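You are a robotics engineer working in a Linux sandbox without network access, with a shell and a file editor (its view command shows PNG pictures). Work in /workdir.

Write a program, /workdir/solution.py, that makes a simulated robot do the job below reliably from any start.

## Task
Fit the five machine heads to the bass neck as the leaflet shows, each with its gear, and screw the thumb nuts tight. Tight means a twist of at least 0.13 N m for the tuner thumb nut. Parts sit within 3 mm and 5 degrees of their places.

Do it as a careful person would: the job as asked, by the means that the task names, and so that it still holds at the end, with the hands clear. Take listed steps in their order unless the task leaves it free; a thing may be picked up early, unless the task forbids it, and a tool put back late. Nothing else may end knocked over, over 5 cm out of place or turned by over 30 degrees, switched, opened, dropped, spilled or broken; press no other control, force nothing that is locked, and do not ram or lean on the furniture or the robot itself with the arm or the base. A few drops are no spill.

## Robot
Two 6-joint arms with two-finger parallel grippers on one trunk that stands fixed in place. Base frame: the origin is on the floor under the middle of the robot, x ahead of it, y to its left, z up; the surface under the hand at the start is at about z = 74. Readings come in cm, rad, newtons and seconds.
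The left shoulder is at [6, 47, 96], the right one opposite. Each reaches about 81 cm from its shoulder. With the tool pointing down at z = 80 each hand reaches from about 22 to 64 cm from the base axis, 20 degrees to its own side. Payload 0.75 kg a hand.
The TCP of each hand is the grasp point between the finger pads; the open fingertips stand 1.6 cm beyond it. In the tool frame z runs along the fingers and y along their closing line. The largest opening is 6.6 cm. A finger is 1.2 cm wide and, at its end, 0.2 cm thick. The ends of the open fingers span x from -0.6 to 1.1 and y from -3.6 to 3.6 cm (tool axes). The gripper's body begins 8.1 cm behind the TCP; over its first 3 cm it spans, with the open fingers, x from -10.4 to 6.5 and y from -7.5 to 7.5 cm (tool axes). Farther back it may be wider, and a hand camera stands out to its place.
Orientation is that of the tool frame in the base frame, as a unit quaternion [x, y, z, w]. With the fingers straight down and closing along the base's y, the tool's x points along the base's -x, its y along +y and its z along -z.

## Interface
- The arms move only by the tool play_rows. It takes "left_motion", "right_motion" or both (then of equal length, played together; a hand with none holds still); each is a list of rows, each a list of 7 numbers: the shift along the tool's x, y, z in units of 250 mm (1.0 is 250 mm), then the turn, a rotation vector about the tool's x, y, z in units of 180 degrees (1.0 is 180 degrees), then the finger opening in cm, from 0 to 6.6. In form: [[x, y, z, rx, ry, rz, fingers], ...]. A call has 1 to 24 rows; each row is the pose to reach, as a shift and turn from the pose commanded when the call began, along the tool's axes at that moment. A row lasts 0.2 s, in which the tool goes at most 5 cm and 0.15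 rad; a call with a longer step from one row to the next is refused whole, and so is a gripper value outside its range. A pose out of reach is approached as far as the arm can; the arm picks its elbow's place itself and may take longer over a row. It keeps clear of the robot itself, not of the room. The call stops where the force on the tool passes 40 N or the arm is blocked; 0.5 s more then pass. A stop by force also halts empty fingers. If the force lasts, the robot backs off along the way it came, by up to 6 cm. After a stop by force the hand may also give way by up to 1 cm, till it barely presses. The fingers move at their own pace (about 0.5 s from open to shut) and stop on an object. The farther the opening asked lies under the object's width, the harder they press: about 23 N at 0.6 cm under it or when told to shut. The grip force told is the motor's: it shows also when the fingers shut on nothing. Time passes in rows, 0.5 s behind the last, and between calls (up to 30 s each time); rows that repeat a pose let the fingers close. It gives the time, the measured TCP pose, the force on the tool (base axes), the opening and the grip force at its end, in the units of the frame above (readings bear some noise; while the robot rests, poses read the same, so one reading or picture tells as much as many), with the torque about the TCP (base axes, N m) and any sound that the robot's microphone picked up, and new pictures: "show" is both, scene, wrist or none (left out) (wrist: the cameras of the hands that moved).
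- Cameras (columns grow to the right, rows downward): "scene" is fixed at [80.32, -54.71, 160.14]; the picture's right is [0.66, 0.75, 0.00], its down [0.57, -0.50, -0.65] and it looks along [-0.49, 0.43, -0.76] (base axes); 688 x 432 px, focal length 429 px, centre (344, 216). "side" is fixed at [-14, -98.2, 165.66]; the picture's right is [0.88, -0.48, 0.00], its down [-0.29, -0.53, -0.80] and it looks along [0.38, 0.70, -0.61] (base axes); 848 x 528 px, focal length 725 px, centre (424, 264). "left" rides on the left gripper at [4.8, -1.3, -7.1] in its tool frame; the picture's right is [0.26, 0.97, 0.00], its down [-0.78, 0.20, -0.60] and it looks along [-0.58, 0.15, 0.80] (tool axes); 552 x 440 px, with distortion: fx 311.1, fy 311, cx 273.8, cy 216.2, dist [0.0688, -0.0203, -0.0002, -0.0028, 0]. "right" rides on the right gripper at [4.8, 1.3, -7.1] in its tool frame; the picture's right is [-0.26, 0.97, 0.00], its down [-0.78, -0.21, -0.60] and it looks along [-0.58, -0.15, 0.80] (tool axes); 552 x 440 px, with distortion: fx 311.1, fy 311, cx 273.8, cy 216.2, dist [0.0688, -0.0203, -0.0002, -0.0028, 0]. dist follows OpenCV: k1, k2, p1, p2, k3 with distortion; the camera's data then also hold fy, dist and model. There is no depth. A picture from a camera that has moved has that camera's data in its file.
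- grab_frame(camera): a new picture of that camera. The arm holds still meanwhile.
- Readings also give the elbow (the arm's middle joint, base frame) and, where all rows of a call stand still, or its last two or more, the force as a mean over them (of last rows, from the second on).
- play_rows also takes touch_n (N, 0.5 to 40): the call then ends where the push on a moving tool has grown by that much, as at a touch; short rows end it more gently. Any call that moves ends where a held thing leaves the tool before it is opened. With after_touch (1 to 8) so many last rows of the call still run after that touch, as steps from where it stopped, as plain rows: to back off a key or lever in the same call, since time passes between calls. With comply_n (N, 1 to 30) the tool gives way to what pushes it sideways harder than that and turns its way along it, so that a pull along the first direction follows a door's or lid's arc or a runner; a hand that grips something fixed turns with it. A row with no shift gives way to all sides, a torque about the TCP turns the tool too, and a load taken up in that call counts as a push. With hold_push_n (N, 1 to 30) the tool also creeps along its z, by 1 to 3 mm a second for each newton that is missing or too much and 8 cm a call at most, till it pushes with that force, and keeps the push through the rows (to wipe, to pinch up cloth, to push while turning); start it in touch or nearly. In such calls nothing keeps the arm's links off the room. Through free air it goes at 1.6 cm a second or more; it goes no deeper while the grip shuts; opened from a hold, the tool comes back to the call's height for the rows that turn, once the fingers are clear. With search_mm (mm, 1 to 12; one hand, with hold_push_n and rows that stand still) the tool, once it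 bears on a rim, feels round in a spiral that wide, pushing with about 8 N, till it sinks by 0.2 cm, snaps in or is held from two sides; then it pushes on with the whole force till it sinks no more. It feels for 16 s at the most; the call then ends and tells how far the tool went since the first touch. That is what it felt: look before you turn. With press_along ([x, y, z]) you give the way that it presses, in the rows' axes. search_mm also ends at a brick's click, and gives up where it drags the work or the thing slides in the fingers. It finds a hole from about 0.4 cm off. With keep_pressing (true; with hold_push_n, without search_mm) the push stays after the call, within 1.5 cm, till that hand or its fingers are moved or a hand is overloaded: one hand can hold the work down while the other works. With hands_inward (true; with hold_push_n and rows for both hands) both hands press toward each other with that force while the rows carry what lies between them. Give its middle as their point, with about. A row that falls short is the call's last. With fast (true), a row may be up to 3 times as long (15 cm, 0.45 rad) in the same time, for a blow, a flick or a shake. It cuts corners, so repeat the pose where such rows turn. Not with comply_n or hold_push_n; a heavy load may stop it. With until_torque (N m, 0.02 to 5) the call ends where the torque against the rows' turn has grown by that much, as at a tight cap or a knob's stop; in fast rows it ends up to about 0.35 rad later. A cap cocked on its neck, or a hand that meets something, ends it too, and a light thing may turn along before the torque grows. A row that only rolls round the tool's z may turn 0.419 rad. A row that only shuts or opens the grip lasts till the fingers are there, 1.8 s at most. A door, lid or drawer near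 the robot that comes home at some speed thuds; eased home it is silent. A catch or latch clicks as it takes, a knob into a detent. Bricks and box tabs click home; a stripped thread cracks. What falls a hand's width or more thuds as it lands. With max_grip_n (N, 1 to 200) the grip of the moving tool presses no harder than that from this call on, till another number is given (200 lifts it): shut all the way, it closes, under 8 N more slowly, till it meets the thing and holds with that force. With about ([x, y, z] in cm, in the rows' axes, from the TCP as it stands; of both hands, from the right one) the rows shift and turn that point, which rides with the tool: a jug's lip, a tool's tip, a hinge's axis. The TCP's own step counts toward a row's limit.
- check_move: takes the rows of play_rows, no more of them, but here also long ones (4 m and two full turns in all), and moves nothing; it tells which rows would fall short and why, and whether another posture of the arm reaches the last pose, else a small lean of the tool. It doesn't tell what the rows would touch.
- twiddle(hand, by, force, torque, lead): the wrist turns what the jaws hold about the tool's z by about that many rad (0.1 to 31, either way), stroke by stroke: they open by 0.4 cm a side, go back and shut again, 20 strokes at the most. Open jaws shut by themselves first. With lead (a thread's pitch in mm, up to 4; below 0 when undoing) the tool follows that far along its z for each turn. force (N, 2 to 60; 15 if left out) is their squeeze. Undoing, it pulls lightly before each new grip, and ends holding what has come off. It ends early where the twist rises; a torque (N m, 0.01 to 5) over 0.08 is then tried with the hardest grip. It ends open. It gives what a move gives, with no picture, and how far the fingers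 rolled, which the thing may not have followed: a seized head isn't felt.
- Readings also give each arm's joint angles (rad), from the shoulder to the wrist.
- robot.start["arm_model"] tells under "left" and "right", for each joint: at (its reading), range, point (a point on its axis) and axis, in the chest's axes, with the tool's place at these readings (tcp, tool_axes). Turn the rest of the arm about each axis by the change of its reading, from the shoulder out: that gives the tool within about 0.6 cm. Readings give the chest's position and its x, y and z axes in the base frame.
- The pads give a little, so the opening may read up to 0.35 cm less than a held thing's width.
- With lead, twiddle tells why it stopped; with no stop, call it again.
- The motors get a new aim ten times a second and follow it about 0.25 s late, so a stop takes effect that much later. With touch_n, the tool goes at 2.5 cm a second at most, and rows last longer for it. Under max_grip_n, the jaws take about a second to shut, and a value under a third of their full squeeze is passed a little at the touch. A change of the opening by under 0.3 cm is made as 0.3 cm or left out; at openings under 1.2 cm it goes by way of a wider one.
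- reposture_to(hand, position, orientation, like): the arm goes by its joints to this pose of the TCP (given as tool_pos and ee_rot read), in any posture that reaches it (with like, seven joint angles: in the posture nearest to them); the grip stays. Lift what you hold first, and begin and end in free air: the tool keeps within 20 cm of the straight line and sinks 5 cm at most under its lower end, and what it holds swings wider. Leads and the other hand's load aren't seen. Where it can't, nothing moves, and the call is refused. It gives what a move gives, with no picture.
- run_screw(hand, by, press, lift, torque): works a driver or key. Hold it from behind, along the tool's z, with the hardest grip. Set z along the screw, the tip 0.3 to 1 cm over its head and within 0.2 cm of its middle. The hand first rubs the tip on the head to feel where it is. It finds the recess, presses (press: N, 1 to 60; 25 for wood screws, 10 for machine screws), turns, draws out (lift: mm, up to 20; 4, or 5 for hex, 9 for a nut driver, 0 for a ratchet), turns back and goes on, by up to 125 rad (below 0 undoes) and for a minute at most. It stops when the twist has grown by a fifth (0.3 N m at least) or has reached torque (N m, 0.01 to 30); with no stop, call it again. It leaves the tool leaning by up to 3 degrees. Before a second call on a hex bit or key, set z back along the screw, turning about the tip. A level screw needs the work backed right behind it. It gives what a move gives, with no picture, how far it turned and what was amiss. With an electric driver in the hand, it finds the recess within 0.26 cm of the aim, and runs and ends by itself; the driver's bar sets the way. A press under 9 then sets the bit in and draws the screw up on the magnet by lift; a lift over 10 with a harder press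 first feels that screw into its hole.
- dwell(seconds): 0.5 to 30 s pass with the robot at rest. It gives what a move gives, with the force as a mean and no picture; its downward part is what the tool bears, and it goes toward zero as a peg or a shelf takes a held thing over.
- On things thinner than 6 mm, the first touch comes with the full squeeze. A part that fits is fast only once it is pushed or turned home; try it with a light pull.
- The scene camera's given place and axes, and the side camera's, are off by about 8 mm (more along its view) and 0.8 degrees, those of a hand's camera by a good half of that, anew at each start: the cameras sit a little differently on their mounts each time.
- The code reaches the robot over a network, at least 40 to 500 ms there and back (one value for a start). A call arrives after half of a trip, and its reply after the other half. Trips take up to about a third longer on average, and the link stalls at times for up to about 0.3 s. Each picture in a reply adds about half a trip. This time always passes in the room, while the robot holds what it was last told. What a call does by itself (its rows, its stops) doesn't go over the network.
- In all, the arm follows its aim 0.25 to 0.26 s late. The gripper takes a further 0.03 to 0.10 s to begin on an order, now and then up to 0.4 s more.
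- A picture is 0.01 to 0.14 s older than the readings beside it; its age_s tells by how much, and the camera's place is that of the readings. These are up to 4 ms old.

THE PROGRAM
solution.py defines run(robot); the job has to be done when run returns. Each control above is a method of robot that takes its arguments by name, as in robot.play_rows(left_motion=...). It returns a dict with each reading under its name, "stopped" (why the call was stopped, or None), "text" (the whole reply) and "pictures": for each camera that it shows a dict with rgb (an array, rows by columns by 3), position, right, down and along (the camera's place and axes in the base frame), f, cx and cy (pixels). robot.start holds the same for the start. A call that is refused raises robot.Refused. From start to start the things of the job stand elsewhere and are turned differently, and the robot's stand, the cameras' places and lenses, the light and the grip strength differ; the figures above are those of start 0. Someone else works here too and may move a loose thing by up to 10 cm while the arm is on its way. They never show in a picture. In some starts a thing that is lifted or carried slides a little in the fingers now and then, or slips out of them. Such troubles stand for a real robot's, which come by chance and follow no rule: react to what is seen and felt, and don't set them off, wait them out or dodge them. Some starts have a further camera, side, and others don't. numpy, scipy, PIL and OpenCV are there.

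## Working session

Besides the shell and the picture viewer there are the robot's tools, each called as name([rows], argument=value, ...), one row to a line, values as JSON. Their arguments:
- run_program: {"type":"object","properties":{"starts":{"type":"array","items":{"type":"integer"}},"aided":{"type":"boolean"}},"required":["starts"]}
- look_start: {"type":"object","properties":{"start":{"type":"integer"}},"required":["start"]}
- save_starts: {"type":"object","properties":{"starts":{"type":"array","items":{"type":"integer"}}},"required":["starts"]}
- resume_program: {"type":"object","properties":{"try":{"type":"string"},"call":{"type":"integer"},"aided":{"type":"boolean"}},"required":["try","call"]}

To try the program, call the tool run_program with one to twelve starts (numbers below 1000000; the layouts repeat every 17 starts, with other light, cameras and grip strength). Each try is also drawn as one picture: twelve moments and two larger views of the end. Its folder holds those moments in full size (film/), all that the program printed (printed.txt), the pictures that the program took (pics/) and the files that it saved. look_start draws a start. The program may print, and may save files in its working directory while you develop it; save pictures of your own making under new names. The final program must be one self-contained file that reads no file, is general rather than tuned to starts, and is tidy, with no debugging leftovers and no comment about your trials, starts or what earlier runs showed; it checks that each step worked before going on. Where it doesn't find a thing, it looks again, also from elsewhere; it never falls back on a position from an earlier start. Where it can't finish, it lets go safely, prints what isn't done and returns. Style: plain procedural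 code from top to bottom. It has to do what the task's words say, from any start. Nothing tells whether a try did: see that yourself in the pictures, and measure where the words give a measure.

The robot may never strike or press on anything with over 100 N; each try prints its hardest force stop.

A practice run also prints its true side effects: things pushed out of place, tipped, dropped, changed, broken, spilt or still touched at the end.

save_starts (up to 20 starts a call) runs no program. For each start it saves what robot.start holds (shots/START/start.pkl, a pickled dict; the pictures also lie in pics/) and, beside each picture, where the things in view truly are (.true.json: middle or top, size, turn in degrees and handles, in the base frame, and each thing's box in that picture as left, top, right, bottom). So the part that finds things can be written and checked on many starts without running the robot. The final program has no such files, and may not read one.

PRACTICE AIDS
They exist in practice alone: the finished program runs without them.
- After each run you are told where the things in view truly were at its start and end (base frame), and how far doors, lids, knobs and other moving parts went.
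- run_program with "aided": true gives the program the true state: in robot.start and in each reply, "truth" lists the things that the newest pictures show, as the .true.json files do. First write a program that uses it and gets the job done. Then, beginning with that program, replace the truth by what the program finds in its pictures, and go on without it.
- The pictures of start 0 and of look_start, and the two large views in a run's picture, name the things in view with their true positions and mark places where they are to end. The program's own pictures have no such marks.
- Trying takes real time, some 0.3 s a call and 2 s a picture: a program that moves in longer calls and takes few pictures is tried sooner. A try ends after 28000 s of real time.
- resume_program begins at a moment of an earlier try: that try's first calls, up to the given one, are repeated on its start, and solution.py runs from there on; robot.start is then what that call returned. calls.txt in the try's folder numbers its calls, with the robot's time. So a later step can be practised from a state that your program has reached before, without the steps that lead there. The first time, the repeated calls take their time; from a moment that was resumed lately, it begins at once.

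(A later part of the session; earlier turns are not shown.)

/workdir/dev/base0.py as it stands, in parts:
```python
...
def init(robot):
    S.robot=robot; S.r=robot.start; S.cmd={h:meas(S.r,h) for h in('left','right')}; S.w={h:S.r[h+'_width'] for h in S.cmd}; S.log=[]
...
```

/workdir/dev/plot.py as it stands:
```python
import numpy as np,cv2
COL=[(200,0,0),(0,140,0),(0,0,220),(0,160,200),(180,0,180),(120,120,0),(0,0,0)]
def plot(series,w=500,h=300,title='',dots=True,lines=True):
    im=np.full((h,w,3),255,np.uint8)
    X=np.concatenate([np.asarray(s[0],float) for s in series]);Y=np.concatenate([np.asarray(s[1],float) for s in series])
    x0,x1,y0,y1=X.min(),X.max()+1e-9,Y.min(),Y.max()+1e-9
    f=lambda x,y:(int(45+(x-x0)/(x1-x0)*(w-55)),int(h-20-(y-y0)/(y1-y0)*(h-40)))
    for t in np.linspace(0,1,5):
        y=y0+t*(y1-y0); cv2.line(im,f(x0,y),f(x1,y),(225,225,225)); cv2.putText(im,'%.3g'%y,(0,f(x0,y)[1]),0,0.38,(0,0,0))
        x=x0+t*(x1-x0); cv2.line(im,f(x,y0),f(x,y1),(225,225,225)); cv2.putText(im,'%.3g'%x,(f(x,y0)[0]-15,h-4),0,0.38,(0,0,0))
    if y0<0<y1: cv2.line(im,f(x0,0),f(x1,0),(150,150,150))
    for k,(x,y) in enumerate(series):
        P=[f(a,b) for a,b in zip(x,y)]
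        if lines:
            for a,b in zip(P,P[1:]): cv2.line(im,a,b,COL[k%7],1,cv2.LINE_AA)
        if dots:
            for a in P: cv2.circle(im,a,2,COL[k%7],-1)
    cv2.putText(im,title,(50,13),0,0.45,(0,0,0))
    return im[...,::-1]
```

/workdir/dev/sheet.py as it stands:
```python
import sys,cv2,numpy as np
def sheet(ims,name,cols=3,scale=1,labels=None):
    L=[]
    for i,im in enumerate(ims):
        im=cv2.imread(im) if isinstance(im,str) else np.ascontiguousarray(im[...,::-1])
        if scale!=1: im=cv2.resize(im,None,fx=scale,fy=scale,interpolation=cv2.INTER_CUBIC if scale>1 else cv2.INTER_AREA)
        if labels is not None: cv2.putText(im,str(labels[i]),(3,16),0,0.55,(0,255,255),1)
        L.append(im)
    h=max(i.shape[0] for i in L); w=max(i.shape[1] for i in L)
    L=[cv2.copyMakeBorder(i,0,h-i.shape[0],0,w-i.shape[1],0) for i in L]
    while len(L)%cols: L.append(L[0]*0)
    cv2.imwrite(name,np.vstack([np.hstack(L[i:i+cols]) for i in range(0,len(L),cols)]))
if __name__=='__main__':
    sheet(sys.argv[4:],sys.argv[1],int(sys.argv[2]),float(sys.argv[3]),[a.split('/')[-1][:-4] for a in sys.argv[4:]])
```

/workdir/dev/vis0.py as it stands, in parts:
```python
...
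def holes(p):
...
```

```bash
mkdir -p /workdir/src; cd /workdir; cat > src/10_math.py <<'EOF'
"""Fit five machine heads, their gears and their thumb nuts to the bass neck.

Lengths are in cm. Places are given in the board's frame: its origin is on the floor under
the middle of the work board, x runs across the board away from the robot, y along it toward
the headstock, z up. Each arm is calibrated against the holes in the headstock and the racks.
"""
from types import SimpleNamespace

import cv2
import numpy as np
from scipy import ndimage
from scipy.spatial.transform import Rotation

inv, norm = np.linalg.inv, np.linalg.norm
UP = np.array([0.0, 0.0, 1.0])
DOWN = np.diag([-1.0, 1.0, -1.0])
job = SimpleNamespace()


class Trouble(Exception):
    """A step that did not work."""


# ---------------------------------------------------------------- poses

def turn(vector):
    return cv2.Rodrigues(np.asarray(vector, float))[0]


def turn_of(R):
    return Rotation.from_matrix(R[..., :3, :3]).as_rotvec()


def rot_x(a):
    return turn([a, 0, 0])


def rot_y(a):
    return turn([0, a, 0])


def rot_z(a):
    return turn([0, 0, a])


def unit(v):
    return np.asarray(v, float) / norm(v, axis=-1, keepdims=True)


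def wrap(a):
    return (a + np.pi) % (2 * np.pi) - np.pi


def pose(R=np.eye(3), p=(0, 0, 0)):
    T = np.eye(4)
    T[:3, :3], T[:3, 3] = R, p
    return T


def shifted(T, by):
    return pose(p=by) @ T


def turned(T, vector, about):
    R = turn(vector)
    return pose(R, about - R @ about) @ T


def nudged(T, x):
    """T moved in its own axes by a shift x[:3] and a turn x[3:]."""
    return T @ pose(turn(x[3:6]), x[:3])


def apply(T, points):
    return np.asarray(points, float) @ T[:3, :3].T + T[:3, 3]


def blend(A, B, share):
    R = turn(turn_of(B[:3, :3] @ A[:3, :3].T) * share) @ A[:3, :3]
    return pose(R, A[:3, 3] + (B[:3, 3] - A[:3, 3]) * share)


def gap(A, B):
    """Distance and angle between two poses."""
    cos = (np.trace(A[:3, :3].T @ B[:3, :3]) - 1) / 2
    return norm(A[:3, 3] - B[:3, 3]), np.arccos(np.clip(cos, -1, 1))


def solve(residual, x, spread, scale, rounds=4):
    """Robust least squares with a Gaussian prior about zero; gives x and its information."""
    x, prior = np.array(x, float), np.diag(1 / np.square(spread))
    for _ in range(rounds):
        r = residual(x)
        J = np.stack([(residual(x + 1e-5 * e) - r) / 1e-5 for e in np.eye(len(x))], 1) / scale
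        w = 1 / (1 + (r / (2 * scale)) ** 2)
        information = J.T @ (J * w[:, None]) + prior
        x -= np.linalg.solve(information, J.T @ (w * r / scale) + prior @ x)
    return x, information


EOF
cat > src/20_arm.py <<'EOF'
# ---------------------------------------------------------------- the arms

SIDE = {"left": -1, "right": 1}
UPPER_ARM, FOREARM, HAND, ELBOW_OFFSET = 30.59, 30.0, 19.975, 0.1974
LOWEST = np.array([-2.9, -1.7, 0.50, -2.9, 0.22, -2.95])
HIGHEST = np.array([2.9, 1.17, 2.95, 2.9, 2.12, 2.95])
FRICTION = np.array([5.5, 16.0, 8.0, 4.0, 4.0, 7.0]) / 1000   # rad by which a joint trails its aim
WIDE = 6.6


def shoulder(hand):
    return np.array([6.0, -47.0 * SIDE[hand], 96.0])


def links(hand, q):
    """Axis and place of each joint, and the tool's pose, in the base frame."""
    s, start = SIDE[hand], shoulder(hand)
    A = rot_z(s * q[0])
    elbow = start + A @ rot_y(q[1] + ELBOW_OFFSET)[:, 2] * UPPER_ARM
    B = A @ rot_y(q[1] + q[2])
    wrist = elbow + B[:, 2] * FOREARM
    C = B @ rot_z(s * q[3])
    R = C @ rot_y(q[4]) @ rot_z(s * q[5])
    axes = np.array([s * UP, A[:, 1], A[:, 1], s * B[:, 2], C[:, 1], s * R[:, 2]])
    return axes, np.array([start, start, elbow, wrist, wrist, wrist]), pose(R, wrist + R[:, 2] * HAND)


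def forward(hand, q):
    return links(hand, q)[2]


def jacobian(hand, q, point=(0, 0, 0)):
    axes, places, T = links(hand, q)
    return np.vstack([np.cross(axes, apply(T, point) - places).T, axes.T])


def inverse(hand, T):
    """Joint angles for one or many tool poses in the base frame; a stretched arm if too far."""
    s = SIDE[hand]
    w = T[..., :3, 3] - T[..., :3, 2] * HAND - shoulder(hand)
    d = norm(w, axis=-1)
    swing, slope = np.arctan2(w[..., 1], w[..., 0]), np.arccos(w[..., 2] / d)
    a = np.arccos(np.clip((UPPER_ARM ** 2 + d * d - FOREARM ** 2) / (2 * UPPER_ARM * d), -1, 1))
    b = np.arccos(np.clip((FOREARM ** 2 + d * d - UPPER_ARM ** 2) / (2 * FOREARM * d), -1, 1))
    forearm = Rotation.from_euler("ZY", np.stack([swing, slope + b], -1)).as_matrix()
    M = np.swapaxes(forearm, -1, -2) @ T[..., :3, :3]
    return np.stack([s * swing, slope - a - ELBOW_OFFSET, a + b + ELBOW_OFFSET,
                     s * np.arctan2(M[..., 1, 2], M[..., 0, 2]), np.arccos(np.clip(M[..., 2, 2], -1, 1)),
                     s * np.arctan2(M[..., 2, 1], -M[..., 2, 0])], -1)


def slack(q):
    """How far the joint nearest to the end of its useful range is from it."""
    return np.minimum(q - LOWEST, HIGHEST - q).min(-1)


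def true_pose(hand, q, calibration=None):
    """Where the tool truly is on the board when its joints read q."""
    c = job.arm[hand].calibration if calibration is None else calibration
    return shifted(forward(hand, q + c[:6]), -c[12:15])


def joints_for(hand, T):
    """The joint readings that truly put the tool at T."""
    c = job.arm[hand].calibration
    return inverse(hand, shifted(T, c[12:15])) - c[:6]


def tool(hand):
    return true_pose(hand, job.arm[hand].q)


def note(reply):
    job.reply = reply
    for hand, arm in job.arm.items():
        arm.read = pose(Rotation.from_quat(reply[hand + "_ee_rot"]).as_matrix(), reply[hand + "_tool_pos"])
        arm.q, arm.width = inverse(hand, arm.read), reply[hand + "_width"]
        arm.force, arm.moment = np.array(reply[hand + "_contact_force"]), np.array(reply[hand + "_moment"])


def play(hand, aims, openings=None, **options):
    """Send tool aims (base frame) as rows. Gives the reason if the robot stopped."""
    arm = job.arm[hand]
    openings = np.broadcast_to(arm.opening if openings is None else openings, len(aims))
    show, done = options.pop("show", None), 0
    while done < len(aims):
        rows = []
        for aim, opening in zip(aims[done:done + 24], openings[done:]):
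            D = inv(arm.aim) @ aim
            if norm(turn_of(D)) > 2.6:
                break
            rows.append([float(v) for v in (*D[:3, 3] / 25, *turn_of(D) / np.pi, opening)])
        done += len(rows)
        if show and done == len(aims):
            options["show"] = show
        note(job.robot.play_rows(**{hand + "_motion": rows}, **options))
        arm.aim, arm.opening = aims[done - 1], rows[-1][6]
        if job.reply["stopped"]:
            arm.aim = arm.read
            return job.reply["stopped"]
    return None


def follow(hand, path, openings=None, rest=1, free=True, **options):
    """Go through joint readings, each joint aimed ahead by its friction."""
    arm = job.arm[hand]
    last, way, aims = arm.q.copy(), np.zeros(6), []
    for q in path:
        moves = abs(q - last) > 0.0008
        way[moves], last[moves] = np.sign(q - last)[moves], q[moves]
        aim, before = forward(hand, q + way * arm.friction), aims[-1] if aims else arm.aim
        steps = int(max(gap(before, aim) / np.array([4.8, 0.145]))) + 1
        aims += [blend(before, aim, (k + 1) / steps) for k in range(steps)]
    stopped = play(hand, aims + aims[-1:] * rest, openings, **options)
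    if free and not stopped:
        aim = path[-1] + way * arm.friction
        miss = np.where(way != 0, arm.q - path[-1], arm.q - aim - np.clip(arm.q - aim, -arm.friction, arm.friction))
        arm.aim = forward(hand, aim + 0.75 * miss)
    return stopped


def straight(hand, goal, step=2.0, start=None):
    """Joint readings along a straight way of the tool."""
    start = tool(hand) if start is None else start
    n = int(max(gap(start, goal) / np.array([step, 0.05 * step]))) + 1
    return joints_for(hand, np.array([blend(start, goal, (k + 1) / n) for k in range(n)]))


def settle(hand, goal, point=(0, 0, 0), within=0.04, tries=6, lean=0.012):
    """Correct the pose until the given point of the tool is where the goal puts it."""
    arm = job.arm[hand]
    for k in range(tries + 1):
        T = tool(hand)
        miss = np.r_[apply(goal, point) - apply(T, point), turn_of(goal[:3, :3] @ T[:3, :3].T)]
        weight = 1 / np.array([within, within, 2.5 * within, lean, lean, lean])
        if norm((miss * weight)[:3]) < 1 and norm((miss * weight)[3:]) < 1.5 or k == tries:
            return k
        A = jacobian(hand, arm.q + arm.calibration[:6], point) * weight[:, None]
        change = np.linalg.solve(A.T @ A + np.diag((np.array([1, 3, 3, 1, 1, 1]) * 30.0) ** 2), A.T @ (miss * weight))
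        follow(hand, [arm.q + change])


EOF
cat > src/30_camera.py <<'EOF'
# ---------------------------------------------------------------- pictures

def nominal_mount(hand):
    s = SIDE[hand]
    axes = [[-s * 0.2563, -0.776, -0.5766], [0.9666, -s * 0.2056, -s * 0.1527], [0, -0.5966, 0.8026]]
    return pose(Rotation.from_matrix(axes).as_matrix(), [4.8, 1.3 * s, -7.05])


MOUNT = {hand: nominal_mount(hand) for hand in SIDE}


def as_view(hand, picture):
    """A hand camera's picture together with the joint readings that belong to it."""
    arm = job.arm[hand]
    axes = Rotation.from_matrix(np.stack([picture[k] for k in ("right", "down", "along")], 1)).as_matrix()
    q = inverse(hand, pose(axes @ MOUNT[hand][:3, :3].T, arm.read[:3, 3]))
    K = np.array([[picture["f"], 0, picture["cx"]], [0, picture["fy"], picture["cy"]], [0, 0, 1]])
    return SimpleNamespace(hand=hand, q=q, width=arm.width, K=K, dist=np.array(picture["dist"], float),
                           rgb=np.asarray(picture["rgb"], np.uint8), maps={})


def snap(hand):
    play(hand, [job.arm[hand].aim], show="wrist")
    return as_view(hand, job.reply["pictures"][hand])


def mount(hand, calibration=None):
    c = job.arm[hand].calibration if calibration is None else calibration
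    return nudged(MOUNT[hand], c[6:12])


def camera(view, calibration=None):
    return true_pose(view.hand, view.q, calibration) @ mount(view.hand, calibration)


def project(view, points):
    """Pixels of points given in the camera's frame."""
    depth = np.maximum(points[..., 2], 0.3)
    x, y = points[..., 0] / depth, points[..., 1] / depth
    k1, k2, p1, p2 = view.dist[:4]
    r = np.minimum(x * x + y * y, 2.0)
    g = 1 + k1 * r + k2 * r * r
    flat = np.stack([x * g + 2 * p1 * x * y + p2 * (r + 2 * x * x), y * g + p1 * (r + 2 * y * y) + 2 * p2 * x * y], -1)
    return flat * np.diag(view.K)[:2] + view.K[:2, 2]


def on_level(view, C, pixels, z):
    """Where the rays through these pixels meet the level z."""
    flat = cv2.undistortPoints(np.asarray(pixels, float).reshape(-1, 1, 2), view.K, view.dist)[:, 0]
    rays = np.c_[flat, np.ones(len(flat))] @ C[:3, :3].T
    return C[:3, 3] + rays * ((z - C[2, 3]) / np.minimum(rays[:, 2], -0.02))[:, None]


def in_frame(view, pixels, margin=3):
    return ((pixels > margin) & (pixels < np.array(view.rgb.shape[1::-1]) - 1 - margin)).all(-1)


def sample(image, pixels):
    pixels = pixels.astype(np.float32)
    return cv2.remap(image, pixels[..., 0], pixels[..., 1], cv2.INTER_LINEAR, borderMode=cv2.BORDER_REPLICATE)


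def looking_at(hand, target, distance, R):
    """The tool pose with these axes that puts the target in the middle of the picture."""
    return pose(R, target - R @ apply(MOUNT[hand], [0, 0, distance]))


def circle(radius, n, z=0.0):
    a = np.arange(n) * 2 * np.pi / n
    return np.stack([radius * np.cos(a), radius * np.sin(a), np.full(n, z)], 1)


EOF
cat > src/40_holes.py <<'EOF'
# ---------------------------------------------------------------- the board and the calibration

TABLE_TOP, MAT_TOP, RACK_TOP, NECK_TOP = 74.0, 75.3, 78.7, 79.2
PIN = np.array([0.0, 1.9, 0.0])
# Seats of a machine head, its paddle along the seat's x: the far side of the headstock comes first.
SEATS = [pose(rot_z(a), [x, y, NECK_TOP]) for x, y, a in
         [(5.8, 11.85, 0), (5.8, 17.65, 0), (1.6, 9.85, np.pi), (1.6, 15.65, np.pi), (1.6, 21.45, np.pi)]]
RACK_SEATS = [pose(rot_z(np.pi), [x, y, RACK_TOP]) for x, y in
              [(-4.42, 42.05), (-4.42, 49.25), (11.6, 34.9), (11.6, 42.1), (11.6, 49.3)]]
HOLES = np.array([apply(T, p) for T in SEATS + RACK_SEATS for p in (np.zeros(3), PIN)])
HOLE_RADII = np.array([0.747, 0.252] * 5 + [0.782, 0.317] * 5)
HEADSTOCK = HOLES[:10].mean(0)
# Expected size of: the joints' offsets, the camera's shift and turn on its mount, the board's place.
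CALIBRATION_SPREAD = np.array([0.1, 0.02, 0.02, 0.06, 0.06, 0.04, 0.6, 0.6, 0.6, 0.009, 0.009, 0.009, 300, 300, 1])


def dark_spots(view):
    """Pixel place and radius of each round dark spot on a bright ground."""
    green = cv2.GaussianBlur(view.rgb[..., 1].astype(np.float32), (0, 0), 0.6)
    ground = cv2.morphologyEx(green, cv2.MORPH_CLOSE, np.ones((51, 51), np.uint8))
    spots = []
    for share in (0.72, 0.55):
        dark = ((green < share * ground) & (ground > 100)).astype(np.uint8)
        for contour in cv2.findContours(dark, cv2.RETR_LIST, cv2.CHAIN_APPROX_NONE)[0]:
            if len(contour) < 7:
                continue
            middle, (short, long), _ = cv2.fitEllipse(contour)
            if 0.35 * long < short and long < 60 and abs(cv2.contourArea(contour) / (np.pi * short * long / 4) - 1) < 0.1:
                if all(norm(np.subtract(middle, s[:2])) > 3 for s in spots):
                    spots.append((*middle, long / 2 + 0.5))
    return np.array(spots).reshape(-1, 3)


def hole_middle(view, C, k, near):
    """The pixel of hole k's middle, from its rim about the pixel near; None if the rim isn't whole."""
    local = apply(inv(C), HOLES[k] + np.vstack([circle(HOLE_RADII[k], 32), np.zeros(3)]))
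    pixels = project(view, local)
    rim, middle = pixels[:-1], pixels[-1]
    along = np.roll(rim, 1, 0) - np.roll(rim, -1, 0)
    out = unit(np.stack([along[:, 1], -along[:, 0]], 1))
    out *= np.sign(((rim - middle) * out).sum(1))[:, None]
    bright = view.maps.setdefault("bright", view.rgb[..., :2].mean(2, dtype=np.float32))
    shift, steps = near - rim.mean(0), np.arange(-3.5, 3.6, 0.25)
    for _ in range(2):
        line = sample(bright, (rim + shift)[:, None] + steps[:, None] * out[:, None])
        rise, at = line[:, 8:] - line[:, :-8], steps[4:-4]
        top = rise.max(1)
        w = np.maximum(rise - top[:, None] / 2, 0) * (abs(at - at[rise.argmax(1)][:, None]) < 1.6) + 1e-9
        offset, A = (w * at).sum(1) / w.sum(1), np.c_[out, np.ones(32)]
        good = (top > 10) & in_frame(view, rim + shift)
        if good.sum() < 28:
            return None
        fit = np.linalg.lstsq(A[good], offset[good], rcond=None)[0]
        shift += fit[:2]
    return middle + shift if (A @ fit - offset)[good].std() < 0.4 and abs(fit[2]) < 1.3 else None


def match_holes(view, reach, enough):
    """Tell which dark spots are which holes, if the board lies within reach of where it is thought."""
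    C, spots = camera(view), dark_spots(view)
    if len(spots) < enough:
        return None
    places = on_level(view, C, spots[:, :2], NECK_TOP - 0.2)
    radii = spots[:, 2] * apply(inv(C), places)[:, 2] / view.K[0, 0]
    alike = abs(np.log(np.maximum(radii, 0.01)[:, None] / HOLE_RADII)) < 0.45
    tries = []
    for i, k in zip(*np.nonzero(alike & (HOLE_RADII > 0.5))):
        shift = (places[i] - HOLES[k]) * [1, 1, 0]
        for angle in (0, -0.06, 0.06) if reach > 1 else (0,):
            if norm(shift) < reach:
                moved = apply(turned(pose(p=-shift), [0, 0, angle], HOLES[k]), places)
                miss = norm(moved[:, None, :2] - HOLES[:, :2], axis=2) + 9 * ~alike
                tries.append((np.maximum(1 - (miss.min(0) / 0.8) ** 2, 0).sum(), shift, miss))
    if not tries:
        return None
    score, shift, miss = max(tries, key=lambda t: t[0])
    rival = max([t[0] for t in tries if norm(t[1] - shift) > 1.5], default=0)
    if score < 0.75 * enough or score < rival + 1:
        return None
    middles = {k: hole_middle(view, shifted(C, -shift), k, spots[miss[:, k].argmin(), :2])
               for k in np.nonzero(miss.min(0) < 0.8)[0]}
    view.holes = {k: p for k, p in middles.items() if p is not None}
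    return shift if len(view.holes) >= enough - 1 else None


def hole_misses(view, calibration):
    seen = project(view, apply(inv(camera(view, calibration)), HOLES[list(view.holes)]))
    return (seen - np.array(list(view.holes.values()))).ravel()


def calibrate(hand, view):
    """Use the holes in this picture, if there are any, to improve the arm's calibration."""
    arm = job.arm[hand]
    n = len(arm.views)
    shift = match_holes(view, 40 if n == 0 else 3.5 if n < 5 else 1.0, 7 if n == 0 else 5 if n < 5 else 3)
    if shift is None:
        return False
    start = arm.calibration.copy()
    if n == 0:
        start[12:15] += shift
    views = arm.views + [view]

    def misses(c):
        return np.concatenate([hole_misses(v, c) for v in views])

    rough = solve(misses, start, CALIBRATION_SPREAD, 10.0, 4)[0] if n < 6 else start
    calibration, information = solve(misses, rough, CALIBRATION_SPREAD, 0.4, 3)
    if np.median(abs(hole_misses(view, calibration))) > 1.5:
        return False
    arm.views, arm.calibration, arm.information = views, calibration, information
    return True


EOF
cat > dev/init.py <<'EOF'
def begin(robot):
    job.robot = robot
    job.arm = {hand: SimpleNamespace(calibration=np.r_[np.zeros(12), 46.0, -14.0, 0.0], views=[], opening=WIDE,
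                                     friction=FRICTION.copy(), information=np.diag(CALIBRATION_SPREAD ** -2.0)) for hand in SIDE}
    note(robot.start)
    for arm in job.arm.values():
        arm.aim = arm.read
EOF
cat > dev/lib.py <<'EOF'
import sys,glob,pickle,time; sys.path.insert(0,'/workdir/dev')
for _f in sorted(glob.glob('/workdir/src/*.py')): exec(compile(open(_f).read(),_f,'exec'))
if 'begin' not in globals(): exec(open('/workdir/dev/init.py').read())
from sheet import sheet
from plot import plot
np.set_printoptions(suppress=True,precision=3,linewidth=200)
EOF
python3 -c "
exec(open('dev/lib.py').read())
ok=0
for s in range(17):
    st=pickle.load(open(f'shots/{s}/start.pkl','rb')); begin(SimpleNamespace(start=st))
    print(s,[(calibrate(h,as_view(h,st['pictures'][h])),job.arm[h].calibration[12:].round(1).tolist()) for h in SIDE],end='; ')
log=pickle.load(open('runs/007_start13/log.pkl','rb'))
begin(SimpleNamespace(start=st))
for e in log[:-1]:
    if e['tag']!='cal': continue
    h=e['cam']; r=dict(e['r']); c={'left':[-0.104,-0.023,0.188],'right':[0.111,0.126,0.031]}[h]
    r[h+'_tool_pos']=e['pic']['position']-c-np.c_[e['pic']['right'],e['pic']['down'],e['pic']['along']]@MOUNT[h][:3,:3].T@MOUNT[h][:3,3]
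    note(r); v=as_view(h,e['pic']); t=time.time(); g=calibrate(h,v); a=job.arm[h]
    if len(a.views) in(1,2,3,4,6,8,12,20,30) and g or not g: print(h,len(a.views),g,len(getattr(v,'holes',[])),np.median(abs(hole_misses(v,a.calibration))).round(2) if g else '',np.degrees(a.calibration[:6]).round(2),a.calibration[6:9].round(2),a.calibration[12:].round(2),round(time.time()-t,2))
"| sed 's/  */ /g'
```

```text
0 [(False, [46.0, -14.0, 0.0]), (False, [46.0, -14.0, 0.0])]; 1 [(False, [46.0, -14.0, 0.0]), (False, [46.0, -14.0, 0.0])]; 2 [(False, [46.0, -14.0, 0.0]), (False, [46.0, -14.0, 0.0])]; 3 [(False, [46.0, -14.0, 0.0]), (False, [46.0, -14.0, 0.0])]; 4 [(False, [46.0, -14.0, 0.0]), (False, [46.0, -14.0, 0.0])]; 5 [(False, [46.0, -14.0, 0.0]), (True, [37.4, -12.4, -0.1])]; 6 [(True, [49.0, -17.0, 0.1]), (False, [46.0, -14.0, 0.0])]; 7 [(False, [46.0, -14.0, 0.0]), (False, [46.0, -14.0, 0.0])]; 8 [(False, [46.0, -14.0, 0.0]), (False, [46.0, -14.0, 0.0])]; 9 [(False, [46.0, -14.0, 0.0]), (False, [46.0, -14.0, 0.0])]; 10 [(False, [46.0, -14.0, 0.0]), (False, [46.0, -14.0, 0.0])]; 11 [(False, [46.0, -14.0, 0.0]), (False, [46.0, -14.0, 0.0])]; 12 [(False, [46.0, -14.0, 0.0]), (False, [46.0, -14.0, 0.0])]; 13 [(True, [42.2, -2.7, -0.2]), (False, [46.0, -14.0, 0.0])]; 14 [(False, [46.0, -14.0, 0.0]), (False, [46.0, -14.0, 0.0])]; 15 [(False, [46.0, -14.0, 0.0]), (False, [46.0, -14.0, 0.0])]; 16 [(True, [45.7, -5.6, 0.0]), (False, [46.0, -14.0, 0.0])]; left 1 True 10 0.04 [-0.22 0.16 0.19 -0.45 1.67 -0.5 ] [ 0. 0. -0.02] [43.72 -2.25 -0.05] 0.07
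left 2 True 9 0.03 [-0.1 0.1 -0.26 -0.96 2.11 -0.44] [-0.47 0.63 0.03] [43.03 -2.41 0.25] 0.08
left 3 True 10 0.05 [ 0.06 -0.24 0.04 -1.01 2.14 -0.29] [-0.57 0.65 0.33] [42.86 -2.35 0.08] 0.1
left 4 True 4 0.06 [-0.02 -0.21 -0.12 -0.99 2.07 -0.4 ] [-0.53 0.64 0.37] [43. -2.39 0.1 ] 0.11
left 6 True 7 0.14 [ 0.23 0.06 -0.28 -1.03 2.03 -0.27] [-0.44 0.61 0.23] [42.93 -2.63 0.07] 0.13
left 8 True 8 0.15 [ 0.23 -0.02 -0.25 -1.02 2.03 -0.28] [-0.41 0.62 0.24] [42.94 -2.62 0.12] 0.13
left 12 True 10 0.06 [ 0.12 -0.12 -0.23 -1.03 2.03 -0.33] [-0.43 0.61 0.27] [43.02 -2.54 0.17] 0.14
left 20 True 6 0.13 [ 0.11 -0.11 -0.22 -1.01 2.05 -0.26] [-0.47 0.61 0.27] [42.99 -2.54 0.16] 0.18
left 30 True 4 0.2 [ 0.12 -0.09 -0.23 -0.99 2.06 -0.25] [-0.46 0.62 0.25] [42.99 -2.54 0.15] 0.21
right 1 True 8 0.03 [-1.47 0.22 0.16 3.75 0.82 1.14] [ 0.02 -0.01 0.02] [43.43 -2.35 0.08] 0.07
right 2 True 9 0.03 [-1.23 0.11 -0.11 3.53 1.17 1.45] [ 0.13 -0.06 -0.03] [43.25 -2.35 0.28] 0.08
right 3 True 7 0.02 [-1.17 -0.04 -0.02 3.54 1.3 1.49] [ 0.53 -0.13 0.19] [42.98 -2.49 -0.01] 0.09
right 3 False 0 [-1.17 -0.04 -0.02 3.54 1.3 1.49] [ 0.53 -0.13 0.19] [42.98 -2.49 -0.01] 0.01
right 4 True 8 0.03 [-1.06 0.03 -0.07 3.55 1.34 1.61] [ 0.55 -0.11 0.15] [42.85 -2.44 -0.02] 0.1
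right 6 True 10 0.14 [-1.03 0.07 0.22 3.44 0.99 1.79] [ 0.57 -0.29 0.3 ] [42.89 -2.4 -0.41] 0.14
right 6 False 0 [-1.03 0.07 0.22 3.44 0.99 1.79] [ 0.57 -0.29 0.3 ] [42.89 -2.4 -0.41] 0.01
right 8 True 10 0.24 [-1.18 0.01 0.18 3.48 1.07 1.63] [ 0.55 -0.23 0.3 ] [43.03 -2.49 -0.3 ] 0.1
right 9 False 0 [-1.22 -0.06 0.2 3.47 1.06 1.63] [ 0.58 -0.22 0.31] [43.09 -2.51 -0.24] 0.01
right 12 True 10 0.15 [-1.12 -0.05 0.18 3.48 1.02 1.72] [ 0.57 -0.22 0.33] [42.99 -2.41 -0.25] 0.13
right 12 False 0 [-1.12 -0.05 0.18 3.48 1.02 1.72] [ 0.57 -0.22 0.33] [42.99 -2.41 -0.25] 0.0
right 15 False 0 [-1.18 -0.08 0.18 3.51 0.99 1.69] [ 0.6 -0.23 0.37] [43.07 -2.42 -0.23] 0.01
right 18 False 0 [-1.11 -0.22 0.24 3.49 1.02 1.68] [ 0.58 -0.24 0.37] [43. -2.38 -0.1 ] 0.01
right 20 True 12 0.2 [-1.15 -0.17 0.26 3.48 1. 1.64] [ 0.59 -0.25 0.37] [43.04 -2.42 -0.17] 0.19
right 25 False 0 [-1.1 -0.26 0.29 3.5 1. 1.61] [ 0.56 -0.25 0.36] [42.99 -2.37 -0.08] 0.01
```

```bash
cd /workdir && ls . src dev runs v | head -100 && cat src/10_math.py src/20_arm.py
```

```text
.:
dev
pics
runs
shots
solution.py
src
start0
v

dev:
arm.py
ba.pkl
ba.py
ba2.py
base0.py
cal13.pkl
init.py
kin0.py
kin1.py
lib.py
plot.py
sheet.py
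vis0.py

runs:
002_start1
003_start0
004_start0
005_start0
006_start0
006_start1
006_start2
006_start3
007_start0
007_start13
007_start3

src:
10_math.py
20_arm.py
30_camera.py
40_holes.py

v:
a.png
leaf.png
left_a.png
left_b.png
scene_a.png
scene_b.png
"""Fit five machine heads, their gears and their thumb nuts to the bass neck.

Lengths are in cm. Places are given in the board's frame: its origin is on the floor under
the middle of the work board, x runs across the board away from the robot, y along it toward
the headstock, z up. Each arm is calibrated against the holes in the headstock and the racks.
"""
from types import SimpleNamespace

import cv2
import numpy as np
from scipy import ndimage
from scipy.spatial.transform import Rotation

inv, norm = np.linalg.inv, np.linalg.norm
UP = np.array([0.0, 0.0, 1.0])
DOWN = np.diag([-1.0, 1.0, -1.0])
job = SimpleNamespace()


class Trouble(Exception):
    """A step that did not work."""


# ---------------------------------------------------------------- poses

def turn(vector):
    return cv2.Rodrigues(np.asarray(vector, float))[0]


def turn_of(R):
    return Rotation.from_matrix(R[..., :3, :3]).as_rotvec()


def rot_x(a):
    return turn([a, 0, 0])


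def rot_y(a):
    return turn([0, a, 0])


def rot_z(a):
    return turn([0, 0, a])


def unit(v):
    return np.asarray(v, float) / norm(v, axis=-1, keepdims=True)


def wrap(a):
    return (a + np.pi) % (2 * np.pi) - np.pi


def pose(R=np.eye(3), p=(0, 0, 0)):
    T = np.eye(4)
    T[:3, :3], T[:3, 3] = R, p
    return T


def shifted(T, by):
    return pose(p=by) @ T


def turned(T, vector, about):
    R = turn(vector)
    return pose(R, about - R @ about) @ T


def nudged(T, x):
    """T moved in its own axes by a shift x[:3] and a turn x[3:]."""
    return T @ pose(turn(x[3:6]), x[:3])


def apply(T, points):
    return np.asarray(points, float) @ T[:3, :3].T + T[:3, 3]


def blend(A, B, share):
    R = turn(turn_of(B[:3, :3] @ A[:3, :3].T) * share) @ A[:3, :3]
    return pose(R, A[:3, 3] + (B[:3, 3] - A[:3, 3]) * share)


def gap(A, B):
    """Distance and angle between two poses."""
    cos = (np.trace(A[:3, :3].T @ B[:3, :3]) - 1) / 2
    return norm(A[:3, 3] - B[:3, 3]), np.arccos(np.clip(cos, -1, 1))


def solve(residual, x, spread, scale, rounds=4):
    """Robust least squares with a Gaussian prior about zero; gives x and its information."""
    x, prior = np.array(x, float), np.diag(1 / np.square(spread))
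    for _ in range(rounds):
        r = residual(x)
        J = np.stack([(residual(x + 1e-5 * e) - r) / 1e-5 for e in np.eye(len(x))], 1) / scale
        w = 1 / (1 + (r / (2 * scale)) ** 2)
        information = J.T @ (J * w[:, None]) + prior
        x -= np.linalg.solve(information, J.T @ (w * r / scale) + prior @ x)
    return x, information


# ---------------------------------------------------------------- the arms

SIDE = {"left": -1, "right": 1}
UPPER_ARM, FOREARM, HAND, ELBOW_OFFSET = 30.59, 30.0, 19.975, 0.1974
LOWEST = np.array([-2.9, -1.7, 0.50, -2.9, 0.22, -2.95])
HIGHEST = np.array([2.9, 1.17, 2.95, 2.9, 2.12, 2.95])
FRICTION = np.array([5.5, 16.0, 8.0, 4.0, 4.0, 7.0]) / 1000   # rad by which a joint trails its aim
WIDE = 6.6


def shoulder(hand):
    return np.array([6.0, -47.0 * SIDE[hand], 96.0])


def links(hand, q):
    """Axis and place of each joint, and the tool's pose, in the base frame."""
    s, start = SIDE[hand], shoulder(hand)
    A = rot_z(s * q[0])
    elbow = start + A @ rot_y(q[1] + ELBOW_OFFSET)[:, 2] * UPPER_ARM
    B = A @ rot_y(q[1] + q[2])
    wrist = elbow + B[:, 2] * FOREARM
    C = B @ rot_z(s * q[3])
    R = C @ rot_y(q[4]) @ rot_z(s * q[5])
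    axes = np.array([s * UP, A[:, 1], A[:, 1], s * B[:, 2], C[:, 1], s * R[:, 2]])
    return axes, np.array([start, start, elbow, wrist, wrist, wrist]), pose(R, wrist + R[:, 2] * HAND)


def forward(hand, q):
    return links(hand, q)[2]


def jacobian(hand, q, point=(0, 0, 0)):
    axes, places, T = links(hand, q)
    return np.vstack([np.cross(axes, apply(T, point) - places).T, axes.T])


def inverse(hand, T):
    """Joint angles for one or many tool poses in the base frame; a stretched arm if too far."""
    s = SIDE[hand]
    w = T[..., :3, 3] - T[..., :3, 2] * HAND - shoulder(hand)
    d = norm(w, axis=-1)
    swing, slope = np.arctan2(w[..., 1], w[..., 0]), np.arccos(w[..., 2] / d)
    a = np.arccos(np.clip((UPPER_ARM ** 2 + d * d - FOREARM ** 2) / (2 * UPPER_ARM * d), -1, 1))
    b = np.arccos(np.clip((FOREARM ** 2 + d * d - UPPER_ARM ** 2) / (2 * FOREARM * d), -1, 1))
    forearm = Rotation.from_euler("ZY", np.stack([swing, slope + b], -1)).as_matrix()
    M = np.swapaxes(forearm, -1, -2) @ T[..., :3, :3]
    return np.stack([s * swing, slope - a - ELBOW_OFFSET, a + b + ELBOW_OFFSET,
                     s * np.arctan2(M[..., 1, 2], M[..., 0, 2]), np.arccos(np.clip(M[..., 2, 2], -1, 1)),
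                     s * np.arctan2(M[..., 2, 1], -M[..., 2, 0])], -1)


def slack(q):
    """How far the joint nearest to the end of its useful range is from it."""
    return np.minimum(q - LOWEST, HIGHEST - q).min(-1)


def true_pose(hand, q, calibration=None):
    """Where the tool truly is on the board when its joints read q."""
    c = job.arm[hand].calibration if calibration is None else calibration
    return shifted(forward(hand, q + c[:6]), -c[12:15])


def joints_for(hand, T):
    """The joint readings that truly put the tool at T."""
    c = job.arm[hand].calibration
    return inverse(hand, shifted(T, c[12:15])) - c[:6]


def tool(hand):
    return true_pose(hand, job.arm[hand].q)


def note(reply):
    job.reply = reply
    for hand, arm in job.arm.items():
        arm.read = pose(Rotation.from_quat(reply[hand + "_ee_rot"]).as_matrix(), reply[hand + "_tool_pos"])
        arm.q, arm.width = inverse(hand, arm.read), reply[hand + "_width"]
        arm.force, arm.moment = np.array(reply[hand + "_contact_force"]), np.array(reply[hand + "_moment"])


def play(hand, aims, openings=None, **options):
    """Send tool aims (base frame) as rows. Gives the reason if the robot stopped."""
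    arm = job.arm[hand]
    openings = np.broadcast_to(arm.opening if openings is None else openings, len(aims))
    show, done = options.pop("show", None), 0
    while done < len(aims):
        rows = []
        for aim, opening in zip(aims[done:done + 24], openings[done:]):
            D = inv(arm.aim) @ aim
            if norm(turn_of(D)) > 2.6:
                break
            rows.append([float(v) for v in (*D[:3, 3] / 25, *turn_of(D) / np.pi, opening)])
        done += len(rows)
        if show and done == len(aims):
            options["show"] = show
        note(job.robot.play_rows(**{hand + "_motion": rows}, **options))
        arm.aim, arm.opening = aims[done - 1], rows[-1][6]
        if job.reply["stopped"]:
            arm.aim = arm.read
            return job.reply["stopped"]
    return None


def follow(hand, path, openings=None, rest=1, free=True, **options):
    """Go through joint readings, each joint aimed ahead by its friction."""
    arm = job.arm[hand]
    last, way, aims = arm.q.copy(), np.zeros(6), []
    for q in path:
        moves = abs(q - last) > 0.0008
        way[moves], last[moves] = np.sign(q - last)[moves], q[moves]
        aim, before = forward(hand, q + way * arm.friction), aims[-1] if aims else arm.aim
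        steps = int(max(gap(before, aim) / np.array([4.8, 0.145]))) + 1
        aims += [blend(before, aim, (k + 1) / steps) for k in range(steps)]
    stopped = play(hand, aims + aims[-1:] * rest, openings, **options)
    if free and not stopped:
        aim = path[-1] + way * arm.friction
        miss = np.where(way != 0, arm.q - path[-1], arm.q - aim - np.clip(arm.q - aim, -arm.friction, arm.friction))
        arm.aim = forward(hand, aim + 0.75 * miss)
    return stopped


def straight(hand, goal, step=2.0, start=None):
    """Joint readings along a straight way of the tool."""
    start = tool(hand) if start is None else start
    n = int(max(gap(start, goal) / np.array([step, 0.05 * step]))) + 1
    return joints_for(hand, np.array([blend(start, goal, (k + 1) / n) for k in range(n)]))


def settle(hand, goal, point=(0, 0, 0), within=0.04, tries=6, lean=0.012):
    """Correct the pose until the given point of the tool is where the goal puts it."""
    arm = job.arm[hand]
    for k in range(tries + 1):
        T = tool(hand)
        miss = np.r_[apply(goal, point) - apply(T, point), turn_of(goal[:3, :3] @ T[:3, :3].T)]
        weight = 1 / np.array([within, within, 2.5 * within, lean, lean, lean])
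        if norm((miss * weight)[:3]) < 1 and norm((miss * weight)[3:]) < 1.5 or k == tries:
            return k
        A = jacobian(hand, arm.q + arm.calibration[:6], point) * weight[:, None]
        change = np.linalg.solve(A.T @ A + np.diag((np.array([1, 3, 3, 1, 1, 1]) * 30.0) ** 2), A.T @ (miss * weight))
        follow(hand, [arm.q + change])
```

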